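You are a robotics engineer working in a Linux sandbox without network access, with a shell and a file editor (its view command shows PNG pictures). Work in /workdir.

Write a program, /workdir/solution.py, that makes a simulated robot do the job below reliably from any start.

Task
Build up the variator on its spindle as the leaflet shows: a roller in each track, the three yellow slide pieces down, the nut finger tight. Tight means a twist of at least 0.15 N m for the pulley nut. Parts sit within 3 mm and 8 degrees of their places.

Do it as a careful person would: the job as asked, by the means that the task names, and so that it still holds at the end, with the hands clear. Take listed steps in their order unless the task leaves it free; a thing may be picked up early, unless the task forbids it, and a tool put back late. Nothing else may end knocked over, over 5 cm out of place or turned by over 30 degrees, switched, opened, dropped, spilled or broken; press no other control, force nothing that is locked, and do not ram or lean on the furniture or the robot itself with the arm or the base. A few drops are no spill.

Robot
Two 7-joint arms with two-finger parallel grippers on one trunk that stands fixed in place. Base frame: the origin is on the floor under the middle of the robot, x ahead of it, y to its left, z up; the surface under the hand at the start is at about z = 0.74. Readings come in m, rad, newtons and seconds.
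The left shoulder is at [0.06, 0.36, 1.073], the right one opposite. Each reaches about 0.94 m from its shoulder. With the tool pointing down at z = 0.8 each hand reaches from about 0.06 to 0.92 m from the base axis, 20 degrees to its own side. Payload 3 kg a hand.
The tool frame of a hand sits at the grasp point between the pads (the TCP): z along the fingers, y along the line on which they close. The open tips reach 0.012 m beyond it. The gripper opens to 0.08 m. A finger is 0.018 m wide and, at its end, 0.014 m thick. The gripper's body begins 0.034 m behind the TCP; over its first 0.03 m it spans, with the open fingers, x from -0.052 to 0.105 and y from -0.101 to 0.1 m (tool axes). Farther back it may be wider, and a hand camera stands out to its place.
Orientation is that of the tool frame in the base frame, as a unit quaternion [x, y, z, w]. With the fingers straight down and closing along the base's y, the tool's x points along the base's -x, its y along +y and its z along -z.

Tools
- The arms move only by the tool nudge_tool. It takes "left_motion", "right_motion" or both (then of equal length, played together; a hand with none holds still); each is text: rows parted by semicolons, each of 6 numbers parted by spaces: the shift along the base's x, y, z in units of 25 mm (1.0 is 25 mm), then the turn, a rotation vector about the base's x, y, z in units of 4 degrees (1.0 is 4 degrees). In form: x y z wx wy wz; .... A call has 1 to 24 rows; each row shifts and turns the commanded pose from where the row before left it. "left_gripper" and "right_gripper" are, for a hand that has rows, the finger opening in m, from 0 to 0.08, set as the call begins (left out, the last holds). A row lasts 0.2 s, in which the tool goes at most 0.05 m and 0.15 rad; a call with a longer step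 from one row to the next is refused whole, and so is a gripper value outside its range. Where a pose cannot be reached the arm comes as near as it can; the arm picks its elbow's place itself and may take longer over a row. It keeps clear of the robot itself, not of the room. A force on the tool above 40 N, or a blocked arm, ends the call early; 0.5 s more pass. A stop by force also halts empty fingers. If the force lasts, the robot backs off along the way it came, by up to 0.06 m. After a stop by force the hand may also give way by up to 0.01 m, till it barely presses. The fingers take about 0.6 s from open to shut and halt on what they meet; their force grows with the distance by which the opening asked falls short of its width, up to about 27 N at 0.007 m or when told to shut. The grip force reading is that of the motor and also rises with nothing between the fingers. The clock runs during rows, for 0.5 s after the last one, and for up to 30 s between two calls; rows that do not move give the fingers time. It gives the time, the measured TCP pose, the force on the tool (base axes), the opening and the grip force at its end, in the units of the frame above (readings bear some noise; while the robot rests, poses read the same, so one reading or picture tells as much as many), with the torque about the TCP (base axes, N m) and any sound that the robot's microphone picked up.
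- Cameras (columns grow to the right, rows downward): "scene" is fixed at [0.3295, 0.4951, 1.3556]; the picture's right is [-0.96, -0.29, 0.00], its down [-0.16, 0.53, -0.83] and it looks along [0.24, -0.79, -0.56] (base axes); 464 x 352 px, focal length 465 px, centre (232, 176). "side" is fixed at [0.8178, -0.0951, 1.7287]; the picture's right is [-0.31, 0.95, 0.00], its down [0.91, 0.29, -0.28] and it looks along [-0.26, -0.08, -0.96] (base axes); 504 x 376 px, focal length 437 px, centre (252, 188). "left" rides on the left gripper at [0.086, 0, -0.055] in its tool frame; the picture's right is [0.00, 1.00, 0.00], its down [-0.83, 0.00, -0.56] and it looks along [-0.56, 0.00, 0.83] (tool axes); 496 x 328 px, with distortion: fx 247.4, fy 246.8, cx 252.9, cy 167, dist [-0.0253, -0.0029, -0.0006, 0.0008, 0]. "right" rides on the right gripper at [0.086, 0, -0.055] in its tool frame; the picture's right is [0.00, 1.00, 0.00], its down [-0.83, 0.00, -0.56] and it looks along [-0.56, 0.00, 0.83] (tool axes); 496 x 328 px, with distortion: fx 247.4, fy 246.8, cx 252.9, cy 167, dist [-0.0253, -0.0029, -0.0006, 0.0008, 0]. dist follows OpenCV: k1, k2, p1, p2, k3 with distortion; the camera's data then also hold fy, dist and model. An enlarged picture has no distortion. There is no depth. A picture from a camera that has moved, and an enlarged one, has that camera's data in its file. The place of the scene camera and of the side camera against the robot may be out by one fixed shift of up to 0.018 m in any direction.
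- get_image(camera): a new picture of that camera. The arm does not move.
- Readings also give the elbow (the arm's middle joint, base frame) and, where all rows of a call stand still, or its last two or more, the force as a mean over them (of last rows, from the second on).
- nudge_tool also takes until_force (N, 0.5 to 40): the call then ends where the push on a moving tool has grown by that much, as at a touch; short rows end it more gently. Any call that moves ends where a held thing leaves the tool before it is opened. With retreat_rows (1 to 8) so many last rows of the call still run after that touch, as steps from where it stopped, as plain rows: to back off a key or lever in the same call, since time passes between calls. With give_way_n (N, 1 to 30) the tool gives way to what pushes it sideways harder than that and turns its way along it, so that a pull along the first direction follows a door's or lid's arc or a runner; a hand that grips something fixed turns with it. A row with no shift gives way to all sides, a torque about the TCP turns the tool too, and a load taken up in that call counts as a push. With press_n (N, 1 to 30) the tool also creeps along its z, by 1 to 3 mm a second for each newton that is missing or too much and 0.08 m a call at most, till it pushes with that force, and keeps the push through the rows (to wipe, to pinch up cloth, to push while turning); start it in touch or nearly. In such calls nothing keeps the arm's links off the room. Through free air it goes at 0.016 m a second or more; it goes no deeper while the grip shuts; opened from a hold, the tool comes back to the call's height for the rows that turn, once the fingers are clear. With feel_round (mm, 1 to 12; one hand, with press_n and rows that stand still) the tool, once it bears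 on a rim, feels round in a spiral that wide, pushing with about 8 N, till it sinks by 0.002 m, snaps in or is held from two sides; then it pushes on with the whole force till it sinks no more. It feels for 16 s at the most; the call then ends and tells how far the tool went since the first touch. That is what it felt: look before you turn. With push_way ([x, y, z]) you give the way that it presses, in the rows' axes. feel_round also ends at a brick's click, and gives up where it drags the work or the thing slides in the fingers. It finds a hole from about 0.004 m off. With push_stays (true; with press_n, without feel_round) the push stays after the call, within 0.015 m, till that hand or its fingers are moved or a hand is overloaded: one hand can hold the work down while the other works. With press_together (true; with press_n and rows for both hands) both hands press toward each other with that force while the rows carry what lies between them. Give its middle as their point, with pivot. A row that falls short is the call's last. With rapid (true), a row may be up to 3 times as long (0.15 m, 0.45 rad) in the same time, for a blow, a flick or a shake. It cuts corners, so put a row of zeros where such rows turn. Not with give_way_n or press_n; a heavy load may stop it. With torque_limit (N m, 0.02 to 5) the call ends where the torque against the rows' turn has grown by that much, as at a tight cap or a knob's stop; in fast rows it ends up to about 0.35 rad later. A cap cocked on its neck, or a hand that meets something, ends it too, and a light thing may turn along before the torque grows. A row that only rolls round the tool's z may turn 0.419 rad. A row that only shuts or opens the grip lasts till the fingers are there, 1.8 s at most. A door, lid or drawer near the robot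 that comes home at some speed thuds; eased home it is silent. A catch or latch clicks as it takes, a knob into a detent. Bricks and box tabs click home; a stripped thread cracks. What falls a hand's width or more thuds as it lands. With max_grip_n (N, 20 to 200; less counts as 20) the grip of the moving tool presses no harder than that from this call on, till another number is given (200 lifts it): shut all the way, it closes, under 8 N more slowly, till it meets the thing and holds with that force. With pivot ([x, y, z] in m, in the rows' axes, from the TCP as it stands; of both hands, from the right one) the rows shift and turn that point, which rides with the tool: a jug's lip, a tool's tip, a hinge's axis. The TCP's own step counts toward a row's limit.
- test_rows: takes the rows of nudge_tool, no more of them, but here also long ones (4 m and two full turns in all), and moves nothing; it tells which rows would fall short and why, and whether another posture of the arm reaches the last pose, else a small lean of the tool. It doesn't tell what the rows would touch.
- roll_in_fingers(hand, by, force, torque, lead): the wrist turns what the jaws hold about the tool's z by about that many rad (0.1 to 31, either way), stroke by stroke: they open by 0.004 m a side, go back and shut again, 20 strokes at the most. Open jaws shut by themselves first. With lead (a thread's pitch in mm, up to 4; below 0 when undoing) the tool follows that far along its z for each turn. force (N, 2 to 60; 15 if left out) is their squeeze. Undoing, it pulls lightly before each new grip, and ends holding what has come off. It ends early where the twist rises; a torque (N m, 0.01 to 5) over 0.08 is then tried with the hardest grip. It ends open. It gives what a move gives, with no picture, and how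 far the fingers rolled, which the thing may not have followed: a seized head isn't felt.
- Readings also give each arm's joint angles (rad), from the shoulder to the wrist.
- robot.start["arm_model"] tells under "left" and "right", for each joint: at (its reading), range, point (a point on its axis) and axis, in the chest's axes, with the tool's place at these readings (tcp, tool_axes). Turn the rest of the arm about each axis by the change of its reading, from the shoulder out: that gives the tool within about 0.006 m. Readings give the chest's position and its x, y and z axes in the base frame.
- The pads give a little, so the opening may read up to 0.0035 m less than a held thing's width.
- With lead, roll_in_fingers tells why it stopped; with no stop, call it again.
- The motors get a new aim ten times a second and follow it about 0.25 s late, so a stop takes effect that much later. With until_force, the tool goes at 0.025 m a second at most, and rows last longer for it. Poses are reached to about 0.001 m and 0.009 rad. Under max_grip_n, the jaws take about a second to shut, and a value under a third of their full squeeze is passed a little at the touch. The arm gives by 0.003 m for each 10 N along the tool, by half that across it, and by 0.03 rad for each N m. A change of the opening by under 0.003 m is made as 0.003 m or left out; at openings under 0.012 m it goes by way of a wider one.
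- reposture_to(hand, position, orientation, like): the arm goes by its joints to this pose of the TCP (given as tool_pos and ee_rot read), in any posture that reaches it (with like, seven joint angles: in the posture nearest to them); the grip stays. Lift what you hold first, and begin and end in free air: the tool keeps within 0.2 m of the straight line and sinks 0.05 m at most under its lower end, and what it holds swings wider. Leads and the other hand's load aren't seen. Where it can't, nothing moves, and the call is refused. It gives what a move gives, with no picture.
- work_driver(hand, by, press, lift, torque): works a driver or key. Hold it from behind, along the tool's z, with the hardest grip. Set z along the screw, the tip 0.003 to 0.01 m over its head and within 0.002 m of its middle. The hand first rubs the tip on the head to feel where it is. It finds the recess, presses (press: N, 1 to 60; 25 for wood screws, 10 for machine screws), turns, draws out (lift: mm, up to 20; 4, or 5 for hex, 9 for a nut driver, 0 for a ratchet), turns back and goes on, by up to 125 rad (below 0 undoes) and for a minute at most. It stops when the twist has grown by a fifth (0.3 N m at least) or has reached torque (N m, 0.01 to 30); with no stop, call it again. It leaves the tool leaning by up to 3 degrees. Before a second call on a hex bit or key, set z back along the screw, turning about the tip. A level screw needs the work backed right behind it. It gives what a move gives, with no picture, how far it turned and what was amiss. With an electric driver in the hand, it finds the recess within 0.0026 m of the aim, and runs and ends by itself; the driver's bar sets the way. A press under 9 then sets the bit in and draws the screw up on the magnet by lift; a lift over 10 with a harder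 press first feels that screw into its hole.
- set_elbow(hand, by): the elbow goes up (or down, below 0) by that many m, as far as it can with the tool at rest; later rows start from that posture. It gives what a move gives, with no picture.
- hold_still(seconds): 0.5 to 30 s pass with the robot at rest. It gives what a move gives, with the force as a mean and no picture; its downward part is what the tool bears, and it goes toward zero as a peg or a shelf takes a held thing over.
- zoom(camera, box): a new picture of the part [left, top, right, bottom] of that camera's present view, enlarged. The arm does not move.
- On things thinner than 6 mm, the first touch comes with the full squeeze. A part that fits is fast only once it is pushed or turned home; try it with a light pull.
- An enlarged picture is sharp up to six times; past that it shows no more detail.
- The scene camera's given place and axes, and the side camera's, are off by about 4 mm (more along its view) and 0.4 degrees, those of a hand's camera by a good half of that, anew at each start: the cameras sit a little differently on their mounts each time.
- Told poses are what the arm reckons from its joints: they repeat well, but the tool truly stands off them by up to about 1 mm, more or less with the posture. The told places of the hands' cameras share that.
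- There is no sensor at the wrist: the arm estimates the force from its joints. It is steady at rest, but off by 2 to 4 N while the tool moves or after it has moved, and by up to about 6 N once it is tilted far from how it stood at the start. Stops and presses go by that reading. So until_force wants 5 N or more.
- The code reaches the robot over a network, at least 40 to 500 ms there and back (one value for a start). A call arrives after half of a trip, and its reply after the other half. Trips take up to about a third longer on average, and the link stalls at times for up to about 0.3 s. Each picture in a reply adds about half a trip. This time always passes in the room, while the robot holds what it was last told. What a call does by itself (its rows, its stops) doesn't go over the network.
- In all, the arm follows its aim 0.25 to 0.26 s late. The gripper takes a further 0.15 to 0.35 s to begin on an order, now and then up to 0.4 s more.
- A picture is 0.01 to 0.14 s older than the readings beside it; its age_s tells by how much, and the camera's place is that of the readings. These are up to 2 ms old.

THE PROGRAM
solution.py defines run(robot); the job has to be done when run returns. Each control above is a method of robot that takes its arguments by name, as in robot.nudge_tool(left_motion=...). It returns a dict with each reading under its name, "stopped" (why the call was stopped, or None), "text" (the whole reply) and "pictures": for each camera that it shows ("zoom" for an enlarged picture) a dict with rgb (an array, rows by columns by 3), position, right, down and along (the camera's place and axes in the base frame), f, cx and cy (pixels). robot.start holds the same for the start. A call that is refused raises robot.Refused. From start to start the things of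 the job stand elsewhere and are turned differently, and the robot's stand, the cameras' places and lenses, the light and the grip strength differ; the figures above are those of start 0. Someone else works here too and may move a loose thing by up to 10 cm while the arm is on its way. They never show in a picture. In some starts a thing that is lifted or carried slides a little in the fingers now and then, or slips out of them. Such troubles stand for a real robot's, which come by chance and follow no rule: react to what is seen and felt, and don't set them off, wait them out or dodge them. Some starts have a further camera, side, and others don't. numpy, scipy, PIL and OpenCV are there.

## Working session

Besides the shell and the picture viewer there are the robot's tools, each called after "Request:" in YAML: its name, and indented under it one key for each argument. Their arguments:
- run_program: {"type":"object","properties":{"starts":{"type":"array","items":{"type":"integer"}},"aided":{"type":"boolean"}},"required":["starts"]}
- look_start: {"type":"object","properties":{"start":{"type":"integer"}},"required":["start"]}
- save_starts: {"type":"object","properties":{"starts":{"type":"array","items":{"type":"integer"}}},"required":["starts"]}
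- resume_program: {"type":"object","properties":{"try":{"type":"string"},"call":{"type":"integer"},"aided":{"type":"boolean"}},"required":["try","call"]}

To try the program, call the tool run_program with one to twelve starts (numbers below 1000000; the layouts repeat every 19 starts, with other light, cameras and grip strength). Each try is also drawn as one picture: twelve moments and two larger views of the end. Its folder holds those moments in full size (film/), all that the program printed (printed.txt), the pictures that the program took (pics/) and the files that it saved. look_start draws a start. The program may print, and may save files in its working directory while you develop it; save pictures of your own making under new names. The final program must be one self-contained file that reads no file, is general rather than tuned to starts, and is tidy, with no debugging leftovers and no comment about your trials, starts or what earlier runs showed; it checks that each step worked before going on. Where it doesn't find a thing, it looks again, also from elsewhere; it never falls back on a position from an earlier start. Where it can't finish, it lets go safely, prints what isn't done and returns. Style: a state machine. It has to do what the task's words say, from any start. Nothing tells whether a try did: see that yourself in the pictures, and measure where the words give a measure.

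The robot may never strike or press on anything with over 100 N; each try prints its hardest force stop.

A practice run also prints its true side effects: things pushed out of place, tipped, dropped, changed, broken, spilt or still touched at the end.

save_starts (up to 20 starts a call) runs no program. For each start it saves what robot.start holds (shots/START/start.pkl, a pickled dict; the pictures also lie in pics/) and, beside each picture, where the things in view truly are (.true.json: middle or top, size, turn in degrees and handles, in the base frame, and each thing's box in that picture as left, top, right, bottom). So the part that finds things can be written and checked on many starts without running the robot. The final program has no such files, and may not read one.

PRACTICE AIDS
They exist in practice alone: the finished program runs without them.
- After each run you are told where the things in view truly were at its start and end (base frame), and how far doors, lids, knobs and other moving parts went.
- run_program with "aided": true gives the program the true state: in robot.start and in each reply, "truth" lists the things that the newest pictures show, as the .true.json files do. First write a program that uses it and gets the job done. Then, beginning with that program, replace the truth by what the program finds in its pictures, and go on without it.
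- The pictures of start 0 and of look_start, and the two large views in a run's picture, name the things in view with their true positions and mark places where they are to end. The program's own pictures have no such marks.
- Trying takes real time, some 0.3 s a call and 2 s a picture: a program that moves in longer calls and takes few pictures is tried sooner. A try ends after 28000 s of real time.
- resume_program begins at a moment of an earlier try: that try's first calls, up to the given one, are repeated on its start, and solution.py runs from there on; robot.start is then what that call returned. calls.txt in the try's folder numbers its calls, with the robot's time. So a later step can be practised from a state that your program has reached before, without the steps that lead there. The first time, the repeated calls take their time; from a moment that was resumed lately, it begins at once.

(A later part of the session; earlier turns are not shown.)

```bash
cd /workdir/dev; cat p7_job.py
```

```text
# ---------------------------------------------------------------- the job

TABLE = 0.74
OVERVIEWS = [((0.52, -0.24, 1.04), 10), ((0.45, -0.10, 1.08), 10), ((0.45, -0.38, 1.08), 10), ((0.58, -0.24, 1.10), 0)]
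CALIBRATION_VIEWS = [(0.05, 0.21, 0), (-0.05, 0.21, 0), (0, 0.13, -60), (0, 0.13, 0), (0, 0.13, 60), (0, 0.13, 120),
                     (0, 0.13, 180), (0, 0.21, 150), (0, 0.21, 60)]
SURVEY_VIEWS = [((-0.08, -0.04, 0.29), 0, 15), ((0, -0.04, 0.29), 0, 0), ((0.03, 0, 0.27), 180, 15),
                ((0.05, 0.15, 0.27), 0, 10), ((0.05, -0.17, 0.27), 0, 10), ((-0.06, 0.15, 0.29), 60, 10)]
THREAD_PITCH = 1.25
FLAT = 11 * MM
TIGHT = 0.15
MISHAPS = (Setback, ValueError, IndexError, cv2.error)
MOST_SETBACKS = 40
MOST_GRASPS = 60
MOST_SCREWINGS = 20


class Job:
    """The state machine: each state is a method that gives the next state, and a Setback leads to recover."""

    def __init__(self, robot):
        self.arm, self.other_arm = Arm(robot, 'right'), Arm(robot, 'left')
        self.bench = self.planner = None
        self.grasp = self.part = self.held = self.taken = self.seat = None
        self.calibrated = self.inspected = False
        self.cleared, self.spots_taken = set(), []
        self.setbacks = self.grasps = self.screwings = self.looks = self.vain_surveys = 0

    def run(self):
        state = self.make_way
        while state:
            try:
                state = state()
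            except MISHAPS as setback:
                print(f'{state.__name__}: {setback}')
                self.setbacks += 1
                state = self.recover if self.setbacks < MOST_SETBACKS else self.give_up

    # ------------------------------------------------ moving and looking

    def travel(self, target):
        """Takes the hand, and what it holds, clear of everything to a pose."""
        arm, bench = self.arm, self.bench
        load = carry(self.held, self.part.kind.skin) if arm.held_gap else NOTHING
        hulls = bench.obstacles(self.part if arm.held_gap else None)
        step = difference(arm.aim, target)
        if np.linalg.norm(step[:3]) < 15 * MM and np.linalg.norm(step[3:]) < 6 * DEG:
            return arm.move(target) if step.any() else None
        routes = [self.planner.route(arm.aim, target, hulls, load)]
        if not routes[0]:
            above = pointing_down(bench.fixture[:3, 3] + (0, 0, 0.24), 30 * DEG)
            routes = [self.planner.route(arm.aim, above, hulls, load), self.planner.route(above, target, hulls, load)]
        if not all(routes):
            raise Setback('there is no clear way for the hand')
        for first, second, angles in routes:
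            if first[2, 3] > arm.aim[2, 3] + 1 * MM:
                arm.move(first)
            arm.swing(second, angles)
        if arm.aim[2, 3] > target[2, 3] + 1 * MM and arm.creep(target):
            raise Setback('the hand touched something on its way down')
        return None

    def picture(self, shape, T, margin, target=None):
        """An enlarged picture of a shape, which knows what may stand in front of it; target is the part that it is."""
        view = self.arm.look_at(carry(T, shape.corners), margin)
        in_hand = self.part if self.arm.held_gap else None
        view.screens += [(FIXTURE, self.bench.fixture)]
        view.screens += [(part.kind.shape, view.tool @ self.held if part is in_hand else part.pose)
                         for part in self.bench.parts if part is not target and (part.seated or part is in_hand)]
        return view

    def observe(self, part, margin, unlike=None):
        self.travel(self.planner.viewpoint(part, unlike))
        return self.picture(part.kind.shape, part.pose, margin, part)

    def identify(self, eye, place, kinds):
        """Enlarges a patch of the survey and adds the part that it shows, if that is one not yet known."""
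        bench, found = self.bench, []
        size = max(kind.shape.radius for kind in kinds)
        view = self.arm.look_at(place + ring(size, 0, 8), 18 * MM)
        view.screens += [(FIXTURE, bench.fixture)] + [(part.kind.shape, part.pose) for part in bench.parts if part.seated]
        for level in bench.levels(eye, place):
            for kind in kinds:
                point = view.on_level(view.project(place), level + np.ptp(kind.shape.corners[:, 2]) * 0.65)[0]
                fit, on_table = recognise(view, kind, point, level, bench.table, 10 * MM + size / 5)
                if fit.score > SURE:
                    fallen = kind.askew(fit.pose) > 40 * DEG
                    found.append(Part(kind, fit.pose, on_table=on_table, score=fit.score * (0.55 if fallen else 1)))
        found = list(filter(bench.possible, found))
        if found:
            bench.add(max(found, key=lambda part: part.score))

    def see_in_hand(self):
        """Measures how the part sits in the fingers, unless something hides it; tells whether it may be there."""
        kind = self.part.kind
        view = self.picture(kind.shape, self.arm.tool @ self.held, 7 * MM, self.part)
        if view.share_in_sight(kind.shape, view.tool @ self.held) < 0.4:
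            return True
        tilts = [0] if kind.spin is Y else [0, 8, -8, 18, -18, 30, -30]
        guesses = [view.tool @ pose(TIP / 2 * Z, tilt * DEG * Y) @ pose(-TIP / 2 * Z) @ self.held for tilt in tilts]
        fit = best_fit(view, kind.shape, guesses, 8 * MM, (4, 0.5, 4, 1, 10, 3), view.tool[:3, :3], kind.spin)
        if fit.score > SURE:
            doubt = (7 if kind is ROLLER else 2) * MM
            self.held = inverse(view.tool) @ view.drawn_toward(kind.shape, fit.pose, view.tool @ self.taken, doubt)
        return fit.score > SURE

    def see_sheave(self):
        """Measures the sheave anew, as it turns freely on the boss, and the plate while no slide piece ties it."""
        bench = self.bench
        sheave, plates = bench.seated(SHEAVE)[0], bench.seated(PLATE)
        view = self.picture(SHEAVE.shape, sheave.pose, 3 * MM, sheave)
        for turns in ([0, 3, -3], range(-57, 60, 6)):
            guesses = [sheave.pose @ pose(turn=turn * DEG * UP) for turn in turns]
            if plates:
                centre = refine([view], SHEAVE.shape, sheave.pose, (1, 1, 0.01, 0.01, 0.01, 0.01)).pose
                fits = [refine([view], RIBS, upright(*centre[:3, 3], yaw_of(T)), TURNING) for T in guesses]
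                fit = max(fits, key=lambda fit: fit.score)
            else:
                fit = best_fit(view, SHEAVE.shape, guesses, 1.5 * MM, (1, 1, 0.01, 0.01, 0.01, 3), tries=2)
            if fit.score > SURE + 0.05 and bench.off_spindle(fit.pose[:3, 3]) < 2.5 * MM:
                for part in bench.seated(ROLLER) + bench.seated(SLIDE) + plates + [sheave]:
                    part.pose = fit.pose @ inverse(sheave.pose) @ part.pose
                break
        if plates and not bench.seated(SLIDE):
            view.screens = [screen for screen in view.screens if screen[0] is not PLATE.shape] + [(RIBS, sheave.pose)]
            guesses = [bench.own_seat(plates[0]) @ pose(turn=turn * DEG * UP) for turn in (0, 2, -2, 4, -4)]
            plates[0].pose = best_fit(view, PLATE.shape, guesses, 1 * MM, (1, 1, 0.01, 0.01, 0.01, 3), tries=5).pose

    def sits_right(self, part, view):
        """Measures a part at its seat, and marks it as seated, as loose or as gone; the nut is loose till it is tight."""
        kind, bench = part.kind, self.bench
        seat = bench.own_seat(part)
        start = upright(*seat[:3, 3], yaw_of(seat if kind.seat[0] else part.pose))
        if kind.seat[0]:
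            turns = [np.zeros(3)] + [15 * DEG * axis for axis in ([X, -X] if kind is ROLLER else [X, -X, Y, -Y])]
        else:
            turns = np.outer(np.arange(0, kind.period or 1, 10) * DEG, UP)
        guesses = [raised(start, height * MM) @ pose(turn=turn)
                   for height in np.arange(0, kind.entry + 1, 4 + kind.entry / 6) for turn in turns]
        fit = best_fit(view, kind.shape, guesses, 3 * MM, (3, 3, 3, 3, 3, 5), spin=kind.spin)
        fit = max(fit, refine([view], kind.shape, start, LEVEL, spin=kind.spin), key=lambda fit: fit.score)
        part.seated = False
        if fit.score < (SURE if kind.seat[0] else PLAIN) or not bench.possible(Part(kind, fit.pose)):
            bench.forget([part])
            return False
        part.pose = view.drawn_toward(kind.shape, fit.pose, start, (3 if kind is SLIDE else 1) * MM)
        part.on_table = False
        miss = np.linalg.norm(part.middle - carry(start, kind.shape.middle))
        turned = max(kind.askew(fit.pose), kind.twist(fit.pose, seat))
        if fit.score < PLAIN or miss > 2.2 * MM or turned > 7 * DEG:
            return False
        part.pose, part.seated = upright(*seat[:3, 3], yaw_of(fit.pose)), kind is not NUT
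        return True

    def nut_is_down(self):
        return self.sits_right(self.part, self.picture(NUT.shape, self.part.pose, 10 * MM, self.part))

    def let_go(self, width):
        self.arm.open_to(self.arm.gap + width)
        self.arm.move(raised(self.arm.aim, HOVER))

    # ------------------------------------------------ getting to know the bench

    def make_way(self):
        self.other_arm.move(pointing_down((0.30, 0.28, 1.06)), 30 * MM)
        return self.find_spindle

    def find_spindle(self):
        arm = self.arm
        for position, pitch in OVERVIEWS:
            overview = pointing_down(position, 0, pitch * DEG)
            arm.swing(overview, arm.chain.solve(overview[None])[0][0])
            view = arm.look()
            places = view.on_level(np.mgrid[0.1:0.91:0.08, 0.08:0.7:0.1].reshape(2, -1).T * (view.width, view.height), TABLE)
            rough = sorted((slide_over(view, FIXTURE, upright(*place), 45 * MM) for place in places), key=lambda fit: -fit.score)
            for guess in rough[:5]:
                close = arm.look_at(carry(guess.pose, FIXTURE.corners), 20 * MM)
                guesses = [guess.pose @ pose(turn=turn * DEG * UP) for turn in range(-40, 50, 10)]
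                fit = best_fit(close, FIXTURE, guesses, 12 * MM, (10, 10, 3, 0.1, 0.1, 5))
                if fit.score > 0.45:
                    around = view.project(carry(fit.pose, np.concatenate([ring(r * MM, 0) for r in range(80, 180, 10)])))
                    arm.mat_tint = np.median(view.sample(view.tint(), around[view.inside(around)][None])[0], axis=0)
                    self.bench = Bench(upright(*fit.pose[:3, 3], yaw_of(fit.pose)))
                    self.planner = Planner(arm, self.bench)
                    return self.calibrate
        print('the spindle is nowhere to be seen')
        return self.give_up

    def calibrate(self):
        arm, fixture, views = self.arm, self.bench.fixture, []
        arm.open_to(30 * MM)
        for aside, height, yaw in CALIBRATION_VIEWS:
            self.travel(pointing_down(fixture[:3, 3] + (0, aside, height), yaw * DEG))
            views.append(arm.look_at(carry(fixture, FIXTURE.corners)))
            arm.learn_mount(views[-1])
        self.travel(pointing_down(fixture[:3, 3] + SURVEY_VIEWS[0][0]))
        fingers = arm.look_at(carry(arm.tool, both_fingers(TIP_SKIN, arm.gap)), 7 * MM)
        fit, mount_error = calibrate(views, fixture)
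        fingers.correct(mount_error)
        lift = camera_lift(fingers, arm.gap)
        if fit.score < SURE or lift is None:
            raise Setback('the pictures of the fixture and the fingers do not agree')
        arm.mount_error, self.calibrated = inverse(fingers.told) @ raised(fingers.T, lift), True
        self.bench = Bench(raised(fit.pose, lift))
        self.planner = Planner(arm, self.bench)
        return self.survey

    def survey(self):
        """Finds all loose parts anew, from more and more sides while one is missing."""
        bench, sights = self.bench, []
        for offset, yaw, pitch in SURVEY_VIEWS:
            if len(sights) >= 2 and not any(bench.missing(kind) for kind in STEPS):
                break
            self.travel(pointing_down(bench.fixture[:3, 3] + offset, yaw * DEG, pitch * DEG))
            views = self.arm.look_over()
            sights.append((bench.chart(views), views[0].eye))
            if len(sights) == 1:
                bench.forget(bench.loose())
            if len(sights) <= 2:
                bench.outline_table([chart for chart, _ in sights])
            tried = []
            while len(tried) < 30:
                patch = next(((place, kinds) for place, kinds in bench.patches(*sights[-1]) if any(map(bench.missing, kinds))
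                              and all(np.linalg.norm(place - other) > 4 * MM for other in tried)), None)
                if not patch:
                    break
                tried.append(patch[0])
                self.identify(views[0].eye, *patch)
        bench.note_litter(sights)
        self.spots_taken = []
        kind = bench.due()
        self.vain_surveys = 0 if bench.loose(kind) else self.vain_surveys + 1
        if self.vain_surveys and kind and kind.count == 1:
            bench.parts.append(Part(kind, bench.seats(kind)[0]))
            self.sits_right(bench.parts[-1], self.observe(bench.parts[-1], 20 * MM))
        return self.choose

    # ------------------------------------------------ one part

    def choose(self):
        """Decides which part to take next, and how."""
        bench, planner, kind = self.bench, self.planner, self.bench.due()
        if kind is PLATE and not self.inspected:
            return self.inspect
        if kind is None:
            return self.finish
        parts = bench.loose(kind)
        if not parts and self.vain_surveys < 2:
            return self.survey
        for part in parts:
            if bench.nearly_seated(part) and part.rechecks < 4 and kind is not NUT:
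                part.rechecks += 1
                self.part = part
                return self.press_home if kind.seat[0] else self.check
        self.looks = 0
        self.grasp = self.in_the_way() if kind is SHEAVE else planner.best_grasp(list(filter(bench.on_variator, parts)))
        self.grasp = self.grasp or planner.best_grasp(parts)
        if not self.grasp:
            near = [other for other in bench.loose() for part in parts if other is not part
                    and np.linalg.norm(other.middle - part.middle) < other.kind.shape.radius + 60 * MM]
            self.grasp = planner.best_grasp(near, fetch=True)
        if not self.grasp or self.grasps >= MOST_GRASPS:
            print(f'the {kind.name} ' + ('cannot be taken' if parts else 'is nowhere to be seen'))
            return self.give_up
        self.part = self.grasp.part
        return self.approach

    def in_the_way(self):
        """A grasp for a part that the variator would shut in, and that can still be moved; or None."""
        for part in self.bench.loose():
            if part.kind is not SHEAVE and self.bench.off_spindle(part.middle) < 0.17 and part not in self.cleared:
                later = self.planner.best_grasp([part], at_its_turn=True)
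                if not later or later.cost > DETOUR + EASY:
                    now = self.planner.best_grasp([part], fetch=True)
                    if now and (not later or now.cost < later.cost - 5):
                        return now
                self.cleared.add(part)
        return None

    def approach(self):
        """Hovers over the part, measures it from there and plans the grasp anew."""
        arm, bench, part, kind = self.arm, self.bench, self.part, self.part.kind
        self.travel(self.grasp.hover)
        view = self.observe(part, 12 * MM)
        level = bench.table if part.on_table else carry(part.pose, kind.shape.corners)[:, 2].min()
        fit, on_table = recognise(view, kind, part.middle, level, bench.table, 12 * MM, [part.pose])
        if fit.score < SURE:
            part.missed.append(self.grasp.tool)
            bench.forget([part])
            raise Setback(f'the {kind.name} is not where it was')
        moved = np.linalg.norm(carry(fit.pose, kind.shape.middle) - part.middle)
        part.pose, part.on_table = fit.pose, on_table
        if not on_table:
            part.pose = refine([view, self.observe(part, 8 * MM, view.eye)], kind.shape, fit.pose, FREE, spin=kind.spin).pose
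        before = self.grasp
        self.grasp = self.planner.best_grasp([part], fetch=kind is not bench.due())
        self.looks += 1
        if not self.grasp:
            return self.choose
        elsewhere = moved > 6 * MM or np.linalg.norm(difference(before.tool, self.grasp.tool)[3:]) > 40 * DEG
        return self.approach if elsewhere and on_table and self.looks < 3 else self.take

    def take(self):
        arm, bench, part, kind, grasp = self.arm, self.bench, self.part, self.part.kind, self.grasp
        self.grasps += 1
        part.missed.append(grasp.tool)
        self.travel(grasp.hover)
        arm.open_to(grasp.opening)
        arm.settle(grasp.hover, (0, 0, 0))
        way = unit(grasp.tool[:3, 3] - grasp.hover[:3, 3])
        low = carry(grasp.tool, both_fingers(TIP_SKIN, grasp.width))[:, 2].min() < bench.floor(part) + 1.2 * MM
        arm.creep(pose(way * (HOVER + 3 * MM * (low or kind is SHEAVE))) @ arm.aim)
        if (grasp.tool[:3, 3] - arm.tool[:3, 3]) @ way > 2 * MM:
            raise Setback(f'the hand met something above the {kind.name}')
        self.held = self.taken = inverse(arm.tool) @ grasp.pose
        if not self.see_in_hand() or np.linalg.norm(difference(self.taken, self.held)[:2] / (3 * MM, 4 * MM)) > 1:
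            raise Setback(f'the {kind.name} is not between the fingers')
        arm.open_to(0)
        if not (min(grip.width for grip in kind.grips) - 3.5) * MM < arm.gap < grasp.width + 1.2 * MM:
            gap = arm.gap
            arm.open_to(grasp.opening)
            raise Setback(f'the fingers shut to {gap / MM:.1f} mm on the {kind.name}')
        self.taken[1, 3] -= carry(self.taken, np.multiply(kind.grips[0].centre, MM))[1] * grasp.direct
        self.held, arm.held_gap, self.seat = self.taken, arm.gap, None
        part.missed.pop()
        part.rechecks = 0
        if kind is NUT and grasp.direct and bench.off_spindle(part.middle) < 3 * MM:
            return self.screw
        return self.lift

    def lift(self):
        """Takes the part out from under the rim of the fixture, if it lies there, and up."""
        arm, bench, part, grasp = self.arm, self.bench, self.part, self.grasp
        under = 58 * MM - bench.off_spindle(carry(part.pose, part.kind.shape.corners)).min()
        if part.on_table and under > 0:
            arm.move(pose(unit((part.middle - bench.fixture[:3, 3]) * (1, 1, 0)) * under + 0.7 * MM * UP) @ arm.aim, 3 * MM)
        arm.move(pose((grasp.hover - grasp.tool)[:3, 3] / 2) @ arm.aim, 5 * MM)
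        return self.fit if grasp.direct else self.set_aside

    def set_aside(self):
        """Sets the held part down where it can be taken better."""
        arm, part, kind = self.arm, self.part, self.part.kind
        self.see_in_hand()
        tool = self.planner.putting_down(part, self.held, arm.gap, self.spots_taken)
        if tool is None:
            print(f'there is no place to set the {kind.name} down')
            return self.give_up
        self.spots_taken.append(carry(tool @ self.held, kind.shape.middle))
        self.travel(raised(tool, 30 * MM))
        arm.creep(raised(tool, -3 * MM))
        if arm.tool[2, 3] > tool[2, 3] + 5 * MM:
            raise Setback(f'the {kind.name} met something above the table')
        part.pose, part.on_table = kind.at_rest(arm.tool @ self.held, self.bench.table), True
        self.cleared.add(part)
        self.let_go(SPARE)
        print(f'set the {kind.name} aside')
        return self.choose

    def nearest_seat(self):
        """The free seat to which the hand can take the held part with the least turn, or None."""
        seats = self.bench.free_seats(self.part)
        angles, fine = self.planner.workable(seats @ inverse(self.held))
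        turn = np.abs(angles[:, 6] - (self.arm.angles[6] if self.part.kind.seat[0] else 0))
        return seats[np.argmin(np.where(fine, turn, np.inf))] if fine.any() else None

    def fit(self):
        """Carries the part over its seat, measures both, and lowers it till it bears."""
        arm, bench, part, kind = self.arm, self.bench, self.part, self.part.kind
        self.seat = self.nearest_seat()
        if self.seat is None:
            return self.set_aside
        self.travel(raised(self.seat @ inverse(self.held), (kind.entry + 22) * MM))
        for aside in np.outer([0, 0.8 * MM, -0.8 * MM], Y if kind is ROLLER else X):
            if not self.see_in_hand():
                raise Setback(f'the {kind.name} does not show in the fingers')
            shift = difference(self.taken, self.held)
            if np.linalg.norm(shift[:3]) > (2.5 if kind is ROLLER else 3.5) * MM or np.linalg.norm(shift[3:5]) > 6 * DEG:
                raise Setback(f'the {kind.name} sits {np.linalg.norm(shift[:3]) / MM:.1f} mm and '
                              f'{np.linalg.norm(shift[3:]) / DEG:.0f} degrees off in the fingers')
            if kind.seat[0]:
                self.see_sheave()
                seats = bench.free_seats(part)
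                self.seat = seats[np.argmin(np.linalg.norm(seats[:, :3, 3] - self.seat[:3, 3], axis=1))]
            elif kind is not PLATE:
                self.seat = upright(*self.seat[:3, 3], yaw_of(arm.tool @ self.held))
            tool = self.seat @ pose(aside) @ inverse(self.held)
            arm.move(raised(tool, arm.aim[2, 3] - tool[2, 3]))
            over = raised(tool, (kind.entry + 3) * MM)
            if not arm.creep(over):
                arm.settle(over, self.held[:3, 3])
                if kind is SLIDE:
                    self.turn_to_notch(tool)
                arm.creep(raised(arm.aim, tool[2, 3] - 3 * MM - arm.aim[2, 3]))
            height = arm.tool[2, 3] - tool[2, 3]
            if height < kind.drop * MM:
                part.pose = self.seat
                if kind is NUT:
                    return self.screw
                self.let_go(4 * MM if kind is ROLLER else 8 * MM)
                return self.check
            print(f'the {kind.name} stopped {height / MM:.1f} mm above its seat')
            arm.move(raised(arm.aim, (kind.entry + 22) * MM - height), 5 * MM)
        raise Setback(f'the {kind.name} does not go down')

    def turn_to_notch(self, tool):
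        """Where a rib stands off the middle of the plate's notch, turns the sheave by the slide piece on that rib."""
        arm, sheave, plate = self.arm, self.bench.seated(SHEAVE)[0], self.bench.seated(PLATE)[0]
        off = wrapped(yaw_of(plate.pose) - yaw_of(sheave.pose), PLATE.period * DEG)
        if abs(off) > 1.5 * DEG and not arm.creep(raised(arm.aim, tool[2, 3] + 8.5 * MM - arm.aim[2, 3])):
            turn = sheave.pose @ pose(turn=off * UP) @ inverse(sheave.pose)
            arm.move(turn @ arm.aim, 1.5 * MM)
            sheave.pose, self.seat = turn @ sheave.pose, turn @ self.seat

    def check(self):
        part = self.part
        self.seat = None
        view = self.observe(part, 6 * MM + part.kind.entry * MM / 4)
        if part.kind is ROLLER:
            self.see_sheave()
        if not self.sits_right(part, view):
            raise Setback(f'the {part.kind.name} does not sit right')
        print(f'fitted the {part.kind.name}')
        return self.choose

    def press_home(self):
        """Presses lightly with the fingertips on a part that has caught on its way down, and strokes it upright."""
        arm, part, kind = self.arm, self.part, self.part.kind
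        place = (kind.grips[0].centre[0] * MM, 0, kind.shape.corners[:, 2].max() + TIP)
        tools = self.bench.own_seat(part) @ np.array([pointing_down(place, yaw) for yaw in (np.pi, 0)])
        lean = kind.up(part.pose) * (10 * MM, 10 * MM, 0) * (kind is ROLLER)
        tool = pose(lean * (part.rechecks % 2)) @ tools[np.argmax(self.planner.workable(tools)[1])]
        self.travel(raised(tool, HOVER))
        arm.open_to(0)
        arm.creep(raised(tool, -2 * MM))
        if arm.tool[2, 3] > tool[2, 3] + 1.5 * MM and np.linalg.norm(lean) > 1 * MM:
            arm.play(arm.line(pose(-2 * lean) @ arm.aim, 1 * MM), press_n=5)
            arm.aim = arm.tool
        arm.move(raised(arm.aim, HOVER))
        return self.check

    def screw(self):
        """Runs the nut down its thread, stroke by stroke; if it binds on the way, it is undone a little."""
        arm, nut, down, binds = self.arm, self.part, False, 0
        arm.held_gap, self.seat = None, None
        while self.screwings < MOST_SCREWINGS:
            self.screwings += 1
            stop = arm.call('roll_in_fingers', hand='right', by=25, force=15, torque=0.2, lead=THREAD_PITCH)
            was_down, down = down, self.nut_is_down()
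            if down and (stop or was_down):
                return self.tighten
            if nut not in self.bench.parts or stop and 'hold nothing' in stop:
                break
            binds = binds + 1 if stop else 0
            if binds == 2:
                arm.call('roll_in_fingers', hand='right', by=-4, force=30, lead=-THREAD_PITCH)
                binds = 0
        arm.open_to(NUT.grips[0].width * MM + SPARE)
        raise Setback('the nut does not screw down')

    def tighten(self):
        """Turns the nut by its flats with the full squeeze.

        Once it stands it levers the jaws apart, which takes a twist of at least the squeeze times a flat's length.
        """
        arm, nut, grip = self.arm, self.part, NUT.grips[0]
        place = np.multiply(grip.centre, MM) + (TIP - grip.bite * MM) * UP
        tools = nut.pose @ np.array([pointing_down(place, yaw) for yaw in YAWS[::4]])
        stroke = pose(turn=24 * DEG * Z)
        angles, fine = arm.chain.solve(tools)
        fine &= arm.chain.solve(tools @ stroke)[1]
        tool = tools[np.argmin(np.where(fine, np.abs(angles[:, 6] - arm.angles[6]), np.inf))]
        arm.open_to(grip.width * MM + SPARE)
        arm.move(tool, 3 * MM)
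        arm.settle(tool, (0, 0, 0))
        arm.open_to(0)
        on_flats, squeeze = arm.gap, arm.reading['right_gripper_force']
        arm.play(arm.line(arm.aim @ stroke, 1 * MM), torque_limit=0.8)
        twist = squeeze * FLAT * (arm.gap > on_flats + 0.8 * MM > grip.width * MM - 1.5 * MM)
        arm.open_to(grip.width * MM + SPARE)
        if not self.nut_is_down() or twist < TIGHT:
            return self.screw
        nut.seated = True
        arm.move(raised(arm.aim, HOVER))
        print(f'tightened the nut with {twist:.2f} N m or more')
        return self.choose

    def inspect(self):
        """Looks at the rollers once more before the plate covers them."""
        self.see_sheave()
        for part in self.bench.seated(ROLLER):
            if not self.sits_right(part, self.observe(part, 6 * MM)):
                raise Setback('a roller no longer sits right')
        self.inspected = True
        return self.choose

    # ------------------------------------------------ setbacks and the end

    def recover(self):
        arm = self.arm
        if not self.calibrated:
            return self.find_spindle
        if arm.aim[2, 3] < self.bench.table + 0.15:
            arm.play(arm.line(backed(arm.aim, 30 * MM), 5 * MM))
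        if arm.held_gap:
            return self.set_aside
        if self.seat is not None:
            self.part.pose, self.seat = self.seat, None
            if self.sits_right(self.part, self.observe(self.part, 20 * MM)):
                return self.choose
        at_hand = self.part in self.bench.loose() and self.bench.on_variator(self.part)
        return self.choose if at_hand and len(self.part.missed) < 2 else self.survey

    def give_up(self):
        arm = self.arm
        try:
            if arm.held_gap:
                arm.creep(raised(arm.aim, self.bench.table - arm.aim[2, 3]))
                self.let_go(SPARE)
        except MISHAPS as setback:
            print(f'give_up: {setback}')
        return self.finish

    def finish(self):
        bench = self.bench
        try:
            if bench:
                self.travel(pointing_down(bench.fixture[:3, 3] + (-0.02, 0, 0.2)))
                self.picture(SHEAVE.shape, bench.seats(SHEAVE)[0], 20 * MM)
        except MISHAPS as setback:
            print(f'finish: {setback}')
        undone = [kind.name for kind in STEPS if not bench or len(bench.seated(kind)) < kind.count]
        print('not fitted: ' + ', '.join(undone) if undone else 'the variator is built up and the nut is tight')


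def run(robot):
    Job(robot).run()
```

```bash
cd /workdir/dev; cat p4_arm.py; cat dbg.py; cat ev2.sh lg.sh
```

```text
# ---------------------------------------------------------------- the arm

WIDE_OPEN = 0.08
TOUCH = 8.0


class Setback(Exception):
    """A step did not go as it should; the text says what was seen or felt."""


class Chain:
    """The joints of one arm. Its postures keep the elbow over the line from the shoulder to the wrist."""

    def __init__(self, start, side):
        model = start['arm_model'][side]
        chest = frame(start['chest position'], start['chest axes'])
        self.axes = unit(model['axis']) @ chest[:3, :3].T
        self.points = carry(chest, model['point'])
        self.tool = chest @ frame(model['tcp'], model['tool_axes'])
        self.angles = np.array(model['at'])
        self.low, self.high = (np.array(model['range']) + (0.08, -0.08)).T
        self.low[3] = 0.5
        self.shoulder = self.points[0]

    def forward(self, angles):
        """The tool poses for a stack of postures, and how each joint moves the tool there."""
        T = pose(np.zeros((len(angles), 3)))
        axes, points = [], []
        for axis, point, turn in zip(self.axes, self.points, (angles - self.angles).T):
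            axes.append(T[:, :3, :3] @ axis)
            points.append(carry(T, point[None])[:, 0])
            T = T @ pose(point, np.outer(turn, axis)) @ pose(-point)
        T = T @ self.tool
        return T, np.concatenate([np.cross(axes, T[:, :3, 3] - points), axes], axis=2).transpose(1, 2, 0)

    def solve(self, tools):
        """The postures for a stack of tool poses, and which of them the arm can take."""
        offset = tools[:, :3, 3] - 0.2 * tools[:, :3, 2] - self.shoulder
        bearing = np.arctan2(offset[:, 1], offset[:, 0])
        angles = np.tile([0, 0.4, 0, 2.0, 0, 0.8, 0], (len(tools), 1))
        angles[:, 0], angles[:, 2] = np.maximum(bearing, 0), np.minimum(bearing, 0)
        angles[:, 6] = bearing - yaw_of(tools @ DOWN)
        for _ in range(20):
            reached, jacobian = self.forward(angles)
            jacobian[:, :, 2] = 0
            miss = difference(reached, tools)
            across = np.swapaxes(jacobian, 1, 2)
            step = (across @ np.linalg.solve(jacobian @ across + 1e-5 * np.eye(6), miss[..., None]))[..., 0]
            angles += step / np.maximum(1, np.abs(step).max(1, keepdims=True) / 0.3)
        middle = (self.low[6] + self.high[6]) / 2
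        angles[:, 6] = wrapped(angles[:, 6] - middle) + middle
        within = np.all((angles > self.low) & (angles < self.high), axis=1) & (np.abs(angles[:, 4]) < 1.4)
        return angles, within & (np.abs(miss).max(1) < 0.3 * MM)


class Arm:
    """One arm with its gripper and its camera."""

    def __init__(self, robot, side):
        self.robot, self.side = robot, side
        self.reading = robot.start
        self.aim = self.tool
        self.held_gap = None
        self.chain = Chain(robot.start, side)
        self.mount_error, self.mat_tint = np.eye(4), None
        self.lens = View(robot.start['pictures'][side], self.mount_error)
        self.mount = inverse(self.tool) @ self.lens.told
        self.mount_samples = 1

    @property
    def tool(self):
        turn = Rotation.from_quat(self.reading[self.side + '_ee_rot']).as_rotvec()
        return pose(self.reading[self.side + '_tool_pos'], turn)

    @property
    def gap(self):
        return self.reading[self.side + '_finger_gap']

    @property
    def angles(self):
        return np.array(self.reading[self.side + '_joint angles'])

    def call(self, control, aim=None, **arguments):
        """Gives an order that leaves the tool at aim, if it runs to its end; tells why it stopped, or None."""
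        try:
            self.reading = getattr(self.robot, control)(**arguments)
        except self.robot.Refused as refusal:
            raise Setback(f'{control} was refused: {refusal}') from refusal
        stop = self.reading['stopped']
        short = any('out of reach' in key for key in self.reading)
        self.aim = self.tool if stop or short or aim is None else aim
        if self.held_gap and (self.gap < self.held_gap - 5 * MM or 'left the tool' in (stop or '')):
            self.held_gap = None
            raise Setback('the part left the fingers')
        return stop

    def play(self, path, opening=None, **options):
        """Runs through a list of tool poses; tells why it stopped early, or None."""
        if opening is not None:
            options[self.side + '_gripper'] = round(float(np.clip(opening, 0, WIDE_OPEN)), 4)
        for first in range(0, len(path), 24):
            poses = np.array([self.aim] + list(path[first:first + 24]))
            steps = difference(poses[:-1], poses[1:]) / np.repeat([0.025, 4 * DEG], 3)
            options[self.side + '_motion'] = '; '.join(' '.join(f'{value:.4f}' for value in step) for step in steps)
            stop = self.call('nudge_tool', poses[-1], **options)
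            if stop:
                return stop
        return None

    def line(self, target, stride):
        step = difference(self.aim, target)
        count = int(np.ceil(max(np.linalg.norm(step[:3]) / stride, np.linalg.norm(step[3:]) / 0.06, 1)))
        return [stepped(self.aim, step * (k + 1) / count) for k in range(count)]

    def expect(self, target, stop):
        miss = difference(self.tool, target)
        if stop or np.linalg.norm(miss[:3]) > 5 * MM or np.linalg.norm(miss[3:]) > 3 * DEG:
            raise Setback(stop or f'the hand ended {np.linalg.norm(miss[:3]) / MM:.0f} mm from its aim')

    def move(self, target, stride=15 * MM):
        """Goes straight through free air."""
        self.expect(target, self.play(self.line(target, stride)))

    def swing(self, target, angles):
        """Goes by the joints through free air."""
        turn = Rotation.from_matrix(target[:3, :3]).as_quat()
        self.expect(target, self.call('reposture_to', target, hand=self.side, position=target[:3, 3].tolist(),
                                      orientation=turn.tolist(), like=angles.tolist()))

    def creep(self, target):
        """Goes slowly, up to the target or to a touch that a second try confirms; tells whether it touched."""
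        for _ in range(4):
            before, path = self.tool, self.line(target, 2 * MM)
            if not self.play(path[1:-5:2] + path[-5:], until_force=TOUCH):
                return False
            if apart(self.tool, before) < 1.5 * MM or apart(self.tool, target) < 3 * MM:
                break
        return True

    def settle(self, target, point):
        """Nudges the tool sideways till a point that rides with it reads right, against the joints' friction."""
        for _ in range(3):
            miss = (carry(target, point) - carry(self.tool, point)) * (1, 1, 0)
            if np.linalg.norm(miss) < 0.5 * MM:
                break
            self.move(pose(0.6 * miss) @ self.aim)

    def open_to(self, opening):
        self.held_gap = None
        self.play([self.aim], opening)

    def view_from(self, picture):
        view = View(picture, self.mount_error, self.mat_tint)
        view.tool = view.told @ inverse(self.mount)
        view.screens = [(FINGER, view.tool @ pose(turn=turn * UP) @ pose(self.gap / 2 * Y)) for turn in (0, np.pi)]
        return view

    def look(self):
        return self.view_from(self.robot.get_image(camera=self.side)['pictures'][self.side])

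    def zoom(self, box):
        reply = self.robot.zoom(camera=self.side, box=[int(round(side)) for side in box])
        return self.view_from(reply['pictures']['zoom'])

    def look_at(self, points, margin=4 * MM):
        """An enlarged picture that holds these points."""
        lens = self.lens
        lens.told = self.tool @ self.mount
        lens.correct(self.mount_error)
        pixels = lens.project(points).reshape(-1, 2)
        size = np.array([lens.width, lens.height], float)
        extent = np.ptp(pixels, axis=0) + 2 * margin * lens.pixels_per_m(np.reshape(points, (-1, 3)).mean(0))
        half = size * np.clip(np.max(extent / size), 1 / 6, 0.9) / 2
        middle = np.clip((pixels.min(0) + pixels.max(0)) / 2, half, size - half)
        return self.zoom(np.r_[middle - half, middle + half])

    def look_over(self):
        """Six enlarged pictures that cover the view down to the fingertips."""
        width, height = self.lens.width, self.lens.height
        return [self.zoom([left * width, top * height, (left + 0.4) * width, (top + 0.4) * height])
                for top in (0, 0.31) for left in (0, 0.3, 0.6)]

    def learn_mount(self, view):
        """Averages the camera's told place on the hand over the pictures, as single readings are rounded."""
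        self.mount_samples += 1
        self.mount = stepped(self.mount, difference(self.mount, inverse(self.tool) @ view.told) / self.mount_samples)


# ---- debugging wrapper
import time as _time
np.set_printoptions(precision=1,suppress=True,linewidth=200)
_log=open('log.txt','w')
_arm=[None]
def LOG(*a):
    t=_arm[0].reading['time'] if _arm[0] else 0
    _log.write(f'{t:6.0f} {_time.process_time():4.0f} '+' '.join(str(round(float(x),2)) if isinstance(x,(float,np.floating)) else str(x) for x in a)+'\n'); _log.flush()
_print=print
import sys as _sys, traceback as _tb
def print(*a):
    if _sys.exc_info()[1] is not None and not isinstance(_sys.exc_info()[1],Setback): LOG('EXC',_tb.format_exc()); _print('EXC')
    LOG('>>',*a); _print(*[str(x)[:110] for x in a]) if not str(a[0]).startswith(('fitted','set the')) and not QUIET or str(a[0]).startswith(('not fit','the vari')) else None
QUIET=True
def six(T,U=np.eye(4)):
    d=difference(U,T); return np.r_[d[:3]/MM,d[3:]/DEG]
def _wrap(cls,name,after):
    f=getattr(cls,name) if cls else globals()[name]
    def g(*a,**k):
        r=f(*a,**k); after(r,*a,**k); return r
    g.__name__=name
    setattr(cls,name,g) if cls else globals().__setitem__(name,g)
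def _g(g): return None if not g else (g.part.kind.name,round(float(g.cost)),'direct' if g.direct else 'fetch',(g.tool[:3,3]*1000).round().tolist(),'yaw',round(yaw_of(g.tool@DOWN)/DEG),'lean',round(tilt_of(g.tool@DOWN)/DEG))
_wrap(Job,'__init__',lambda r,s,*a:_arm.__setitem__(0,s.arm))
_wrap(Job,'calibrate',lambda r,s:LOG('calibrated',six(s.arm.mount_error),six(s.bench.fixture),s.arm.mat_tint*100))
_wrap(Job,'survey',lambda r,s:LOG('survey',[k.name for k in STEPS if s.bench.missing(k)],[(p.kind.name[:5],*(p.middle*1000).round().astype(int).tolist(),round(yaw_of(p.pose)/DEG),round(p.kind.askew(p.pose)/DEG),round(p.score,2)) for p in s.bench.loose()]))
_wrap(Job,'choose',lambda r,s:LOG('choose',r.__name__,_g(s.grasp) if r.__name__=='approach' else ''))
_wrap(Job,'approach',lambda r,s:LOG('approach',r.__name__,six(s.part.pose),s.part.on_table,_g(s.grasp)))
_wrap(Job,'take',lambda r,s:LOG('taken',s.arm.gap*1000))
_wrap(Arm,'creep',lambda r,s,T:LOG('  creep',r,six(s.tool,T),np.array(s.reading['right_force'])) if r else None)
_sih=Job.see_in_hand
_bf=best_fit
_last=[0]
def best_fit(*a,**k):
    r=_bf(*a,**k); _last[0]=r.score; return r
def _see(s):
    h=s.held.copy(); r=_sih(s); LOG('  in hand',r,_last[0],six(s.held,h)); return r
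Job.see_in_hand=_see
_wrap(Job,'see_sheave',lambda r,s:LOG('  sheave',_last[0],six(s.bench.seated(SHEAVE)[0].pose,s.bench.fixture)[[0,1,5]],[round(wrapped(yaw_of(p.pose)-yaw_of(s.bench.seated(SHEAVE)[0].pose),120*DEG)/DEG,1) for p in s.bench.seated(PLATE)]))
_sr=Job.sits_right
def _sits(s,part,view):
    global best_fit
    keep=best_fit; got=[]
    def bf(*a,**k):
        r=keep(*a,**k); got.append(r); return r
    best_fit=bf
    r=_sr(s,part,view); best_fit=keep
    st=s.bench.own_seat(part); LOG('  sits',part.kind.name,r,got[0].score,np.r_[(inverse(st)@got[0].pose)[:3,3]*1000,part.kind.askew(got[0].pose)/DEG,wrapped(yaw_of(got[0].pose)-yaw_of(st),(part.kind.period or 1)*DEG)/DEG]); return r
Job.sits_right=_sits
_wrap(Job,'let_go',lambda r,s,w:LOG('  let go at',six(raised(s.arm.tool,-HOVER)@s.held,s.part.pose)))
def _call(r,s,control,*a,**k):
    if 'torque_limit' in k: LOG('  turn',r,s.gap*1000,s.reading['right_gripper_force'],s.reading['right_ft_torque'][2])
    if control=='roll_in_fingers': LOG('  roll',r,s.reading.get('fingers rolled'),six(s.tool)[:3],s.gap*1000)
    elif r and 'as much as was asked' not in r: LOG('  STOP',control,r,six(s.tool),s.reading.get('stops so far'))
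    for key in s.reading:
        if 'sound' in key or 'heard' in key: LOG('  SOUND',key,s.reading[key])
_wrap(Arm,'call',_call)
import pickle as _pk
_trace=open('trace.txt','w'); _n=[0]
def _call2(r,s,control,*a,**k):
    _n[0]+=1
    _trace.write(f"{s.reading['time']:6.1f} {s.side[0]} {control[:5]} tool {six(s.tool)[:3]} yaw {yaw_of(s.tool@DOWN)/DEG:.0f} aim-tool {six(s.aim,s.tool)} F {np.array(s.reading[s.side+'_force'])} gap {s.gap*1000:.1f} q {np.round(s.angles,2).tolist()} {sorted(k.keys()-{'hand','position','orientation','like','right_motion'})} {r or ''}\n"); _trace.flush()
_wrap(Arm,'call',_call2)
def _viewdump(v): return dict(rgb=v.rgb,T=v.T,told=v.told,focal=v.focal,centre=v.centre,dist=v.dist,tool=v.tool,screens=[(next((n for n,o in globals().items() if o is sh or getattr(o,'shape',None) is sh),None),T) for sh,T in v.screens])
_fits=open('fits.pkl','wb')
def _keep(v,k,f,tag):
    _pk.dump((_arm[0].reading['time'],k.name+' '+tag,f.pose,f.score,f.score>SURE,dict(_viewdump(v),mat_tint=v.mat_tint)),_fits); _fits.flush()
def _rec(r,v,k,*a):
    LOG('  looks',k.name,r[0].score,r[1]); _keep(v,k,r[0],'rec')
_wrap(None,'recognise',_rec)
def _bf2(r,v,shape,*a,**kw):
    k=next((k for k in STEPS if k.shape is shape or (shape is RIBS and k is SHEAVE)),None)
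    if k: _keep(v,k,r,'fit')
_wrap(None,'best_fit',_bf2)
def _state(s):
    b=s.bench
    return dict(fixture=b.fixture,parts=[(p.kind.name,p.pose,p.seated,p.on_table,p.score,p.missed) for p in b.parts],boards=[tuple(x) for x in b.boards],wall=b.wall,top=b.top,litter=b.litter.astype(np.float16),free=b.free.astype(np.float16),
        mount=s.arm.mount,mount_error=s.arm.mount_error,mat_tint=s.arm.mat_tint,reading={k:v for k,v in s.arm.reading.items() if k!='pictures'},start=s.arm.robot.start)
def _dump(name): return lambda r,s:_pk.dump(_state(s),open(name,'wb')) if s.bench else None
import os as _os
_wrap(Job,'survey',lambda r,s:_dump('survey.pkl' if _os.path.exists('first.pkl') else 'first.pkl')(r,s))
_wrap(Job,'give_up',_dump('end.pkl'))
MOST_SETBACKS=12
#!/bin/bash
# ev2.sh run... : only the out-of-the-ordinary events
for r in "$@"; do echo -n "$r: "; grep -h "DROP\|TILT\|>> \|STOP\|EXC\|SOUND\|press_home\|survey \[[^]]" /workdir/runs/$r/log.txt | grep -v "fitted the\|variator is\|aside\|tightened" | sed 's/^ *\([0-9]*\) *[0-9]* */\1 /; s/  */ /g; s/>> //; s/ in the fingers//; s/ the / /g; s/\(survey \[[^]]*\]\).*/\1/' | cut -c1-100 | tr '\n' '|'; echo " aside=$(grep -c aside /workdir/runs/$r/log.txt) rolls=$(grep -c '  roll' /workdir/runs/$r/log.txt) turns=$(grep -c '  turn' /workdir/runs/$r/log.txt)"; done
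#!/bin/bash
# lg.sh run from to : log without the routine lines
awk -v a=${2:-0} -v b=${3:-99999} '$1>=a && $1<=b' /workdir/runs/$1/log.txt | cut -c1-${4:-170} | sed 's/  */ /g'
```

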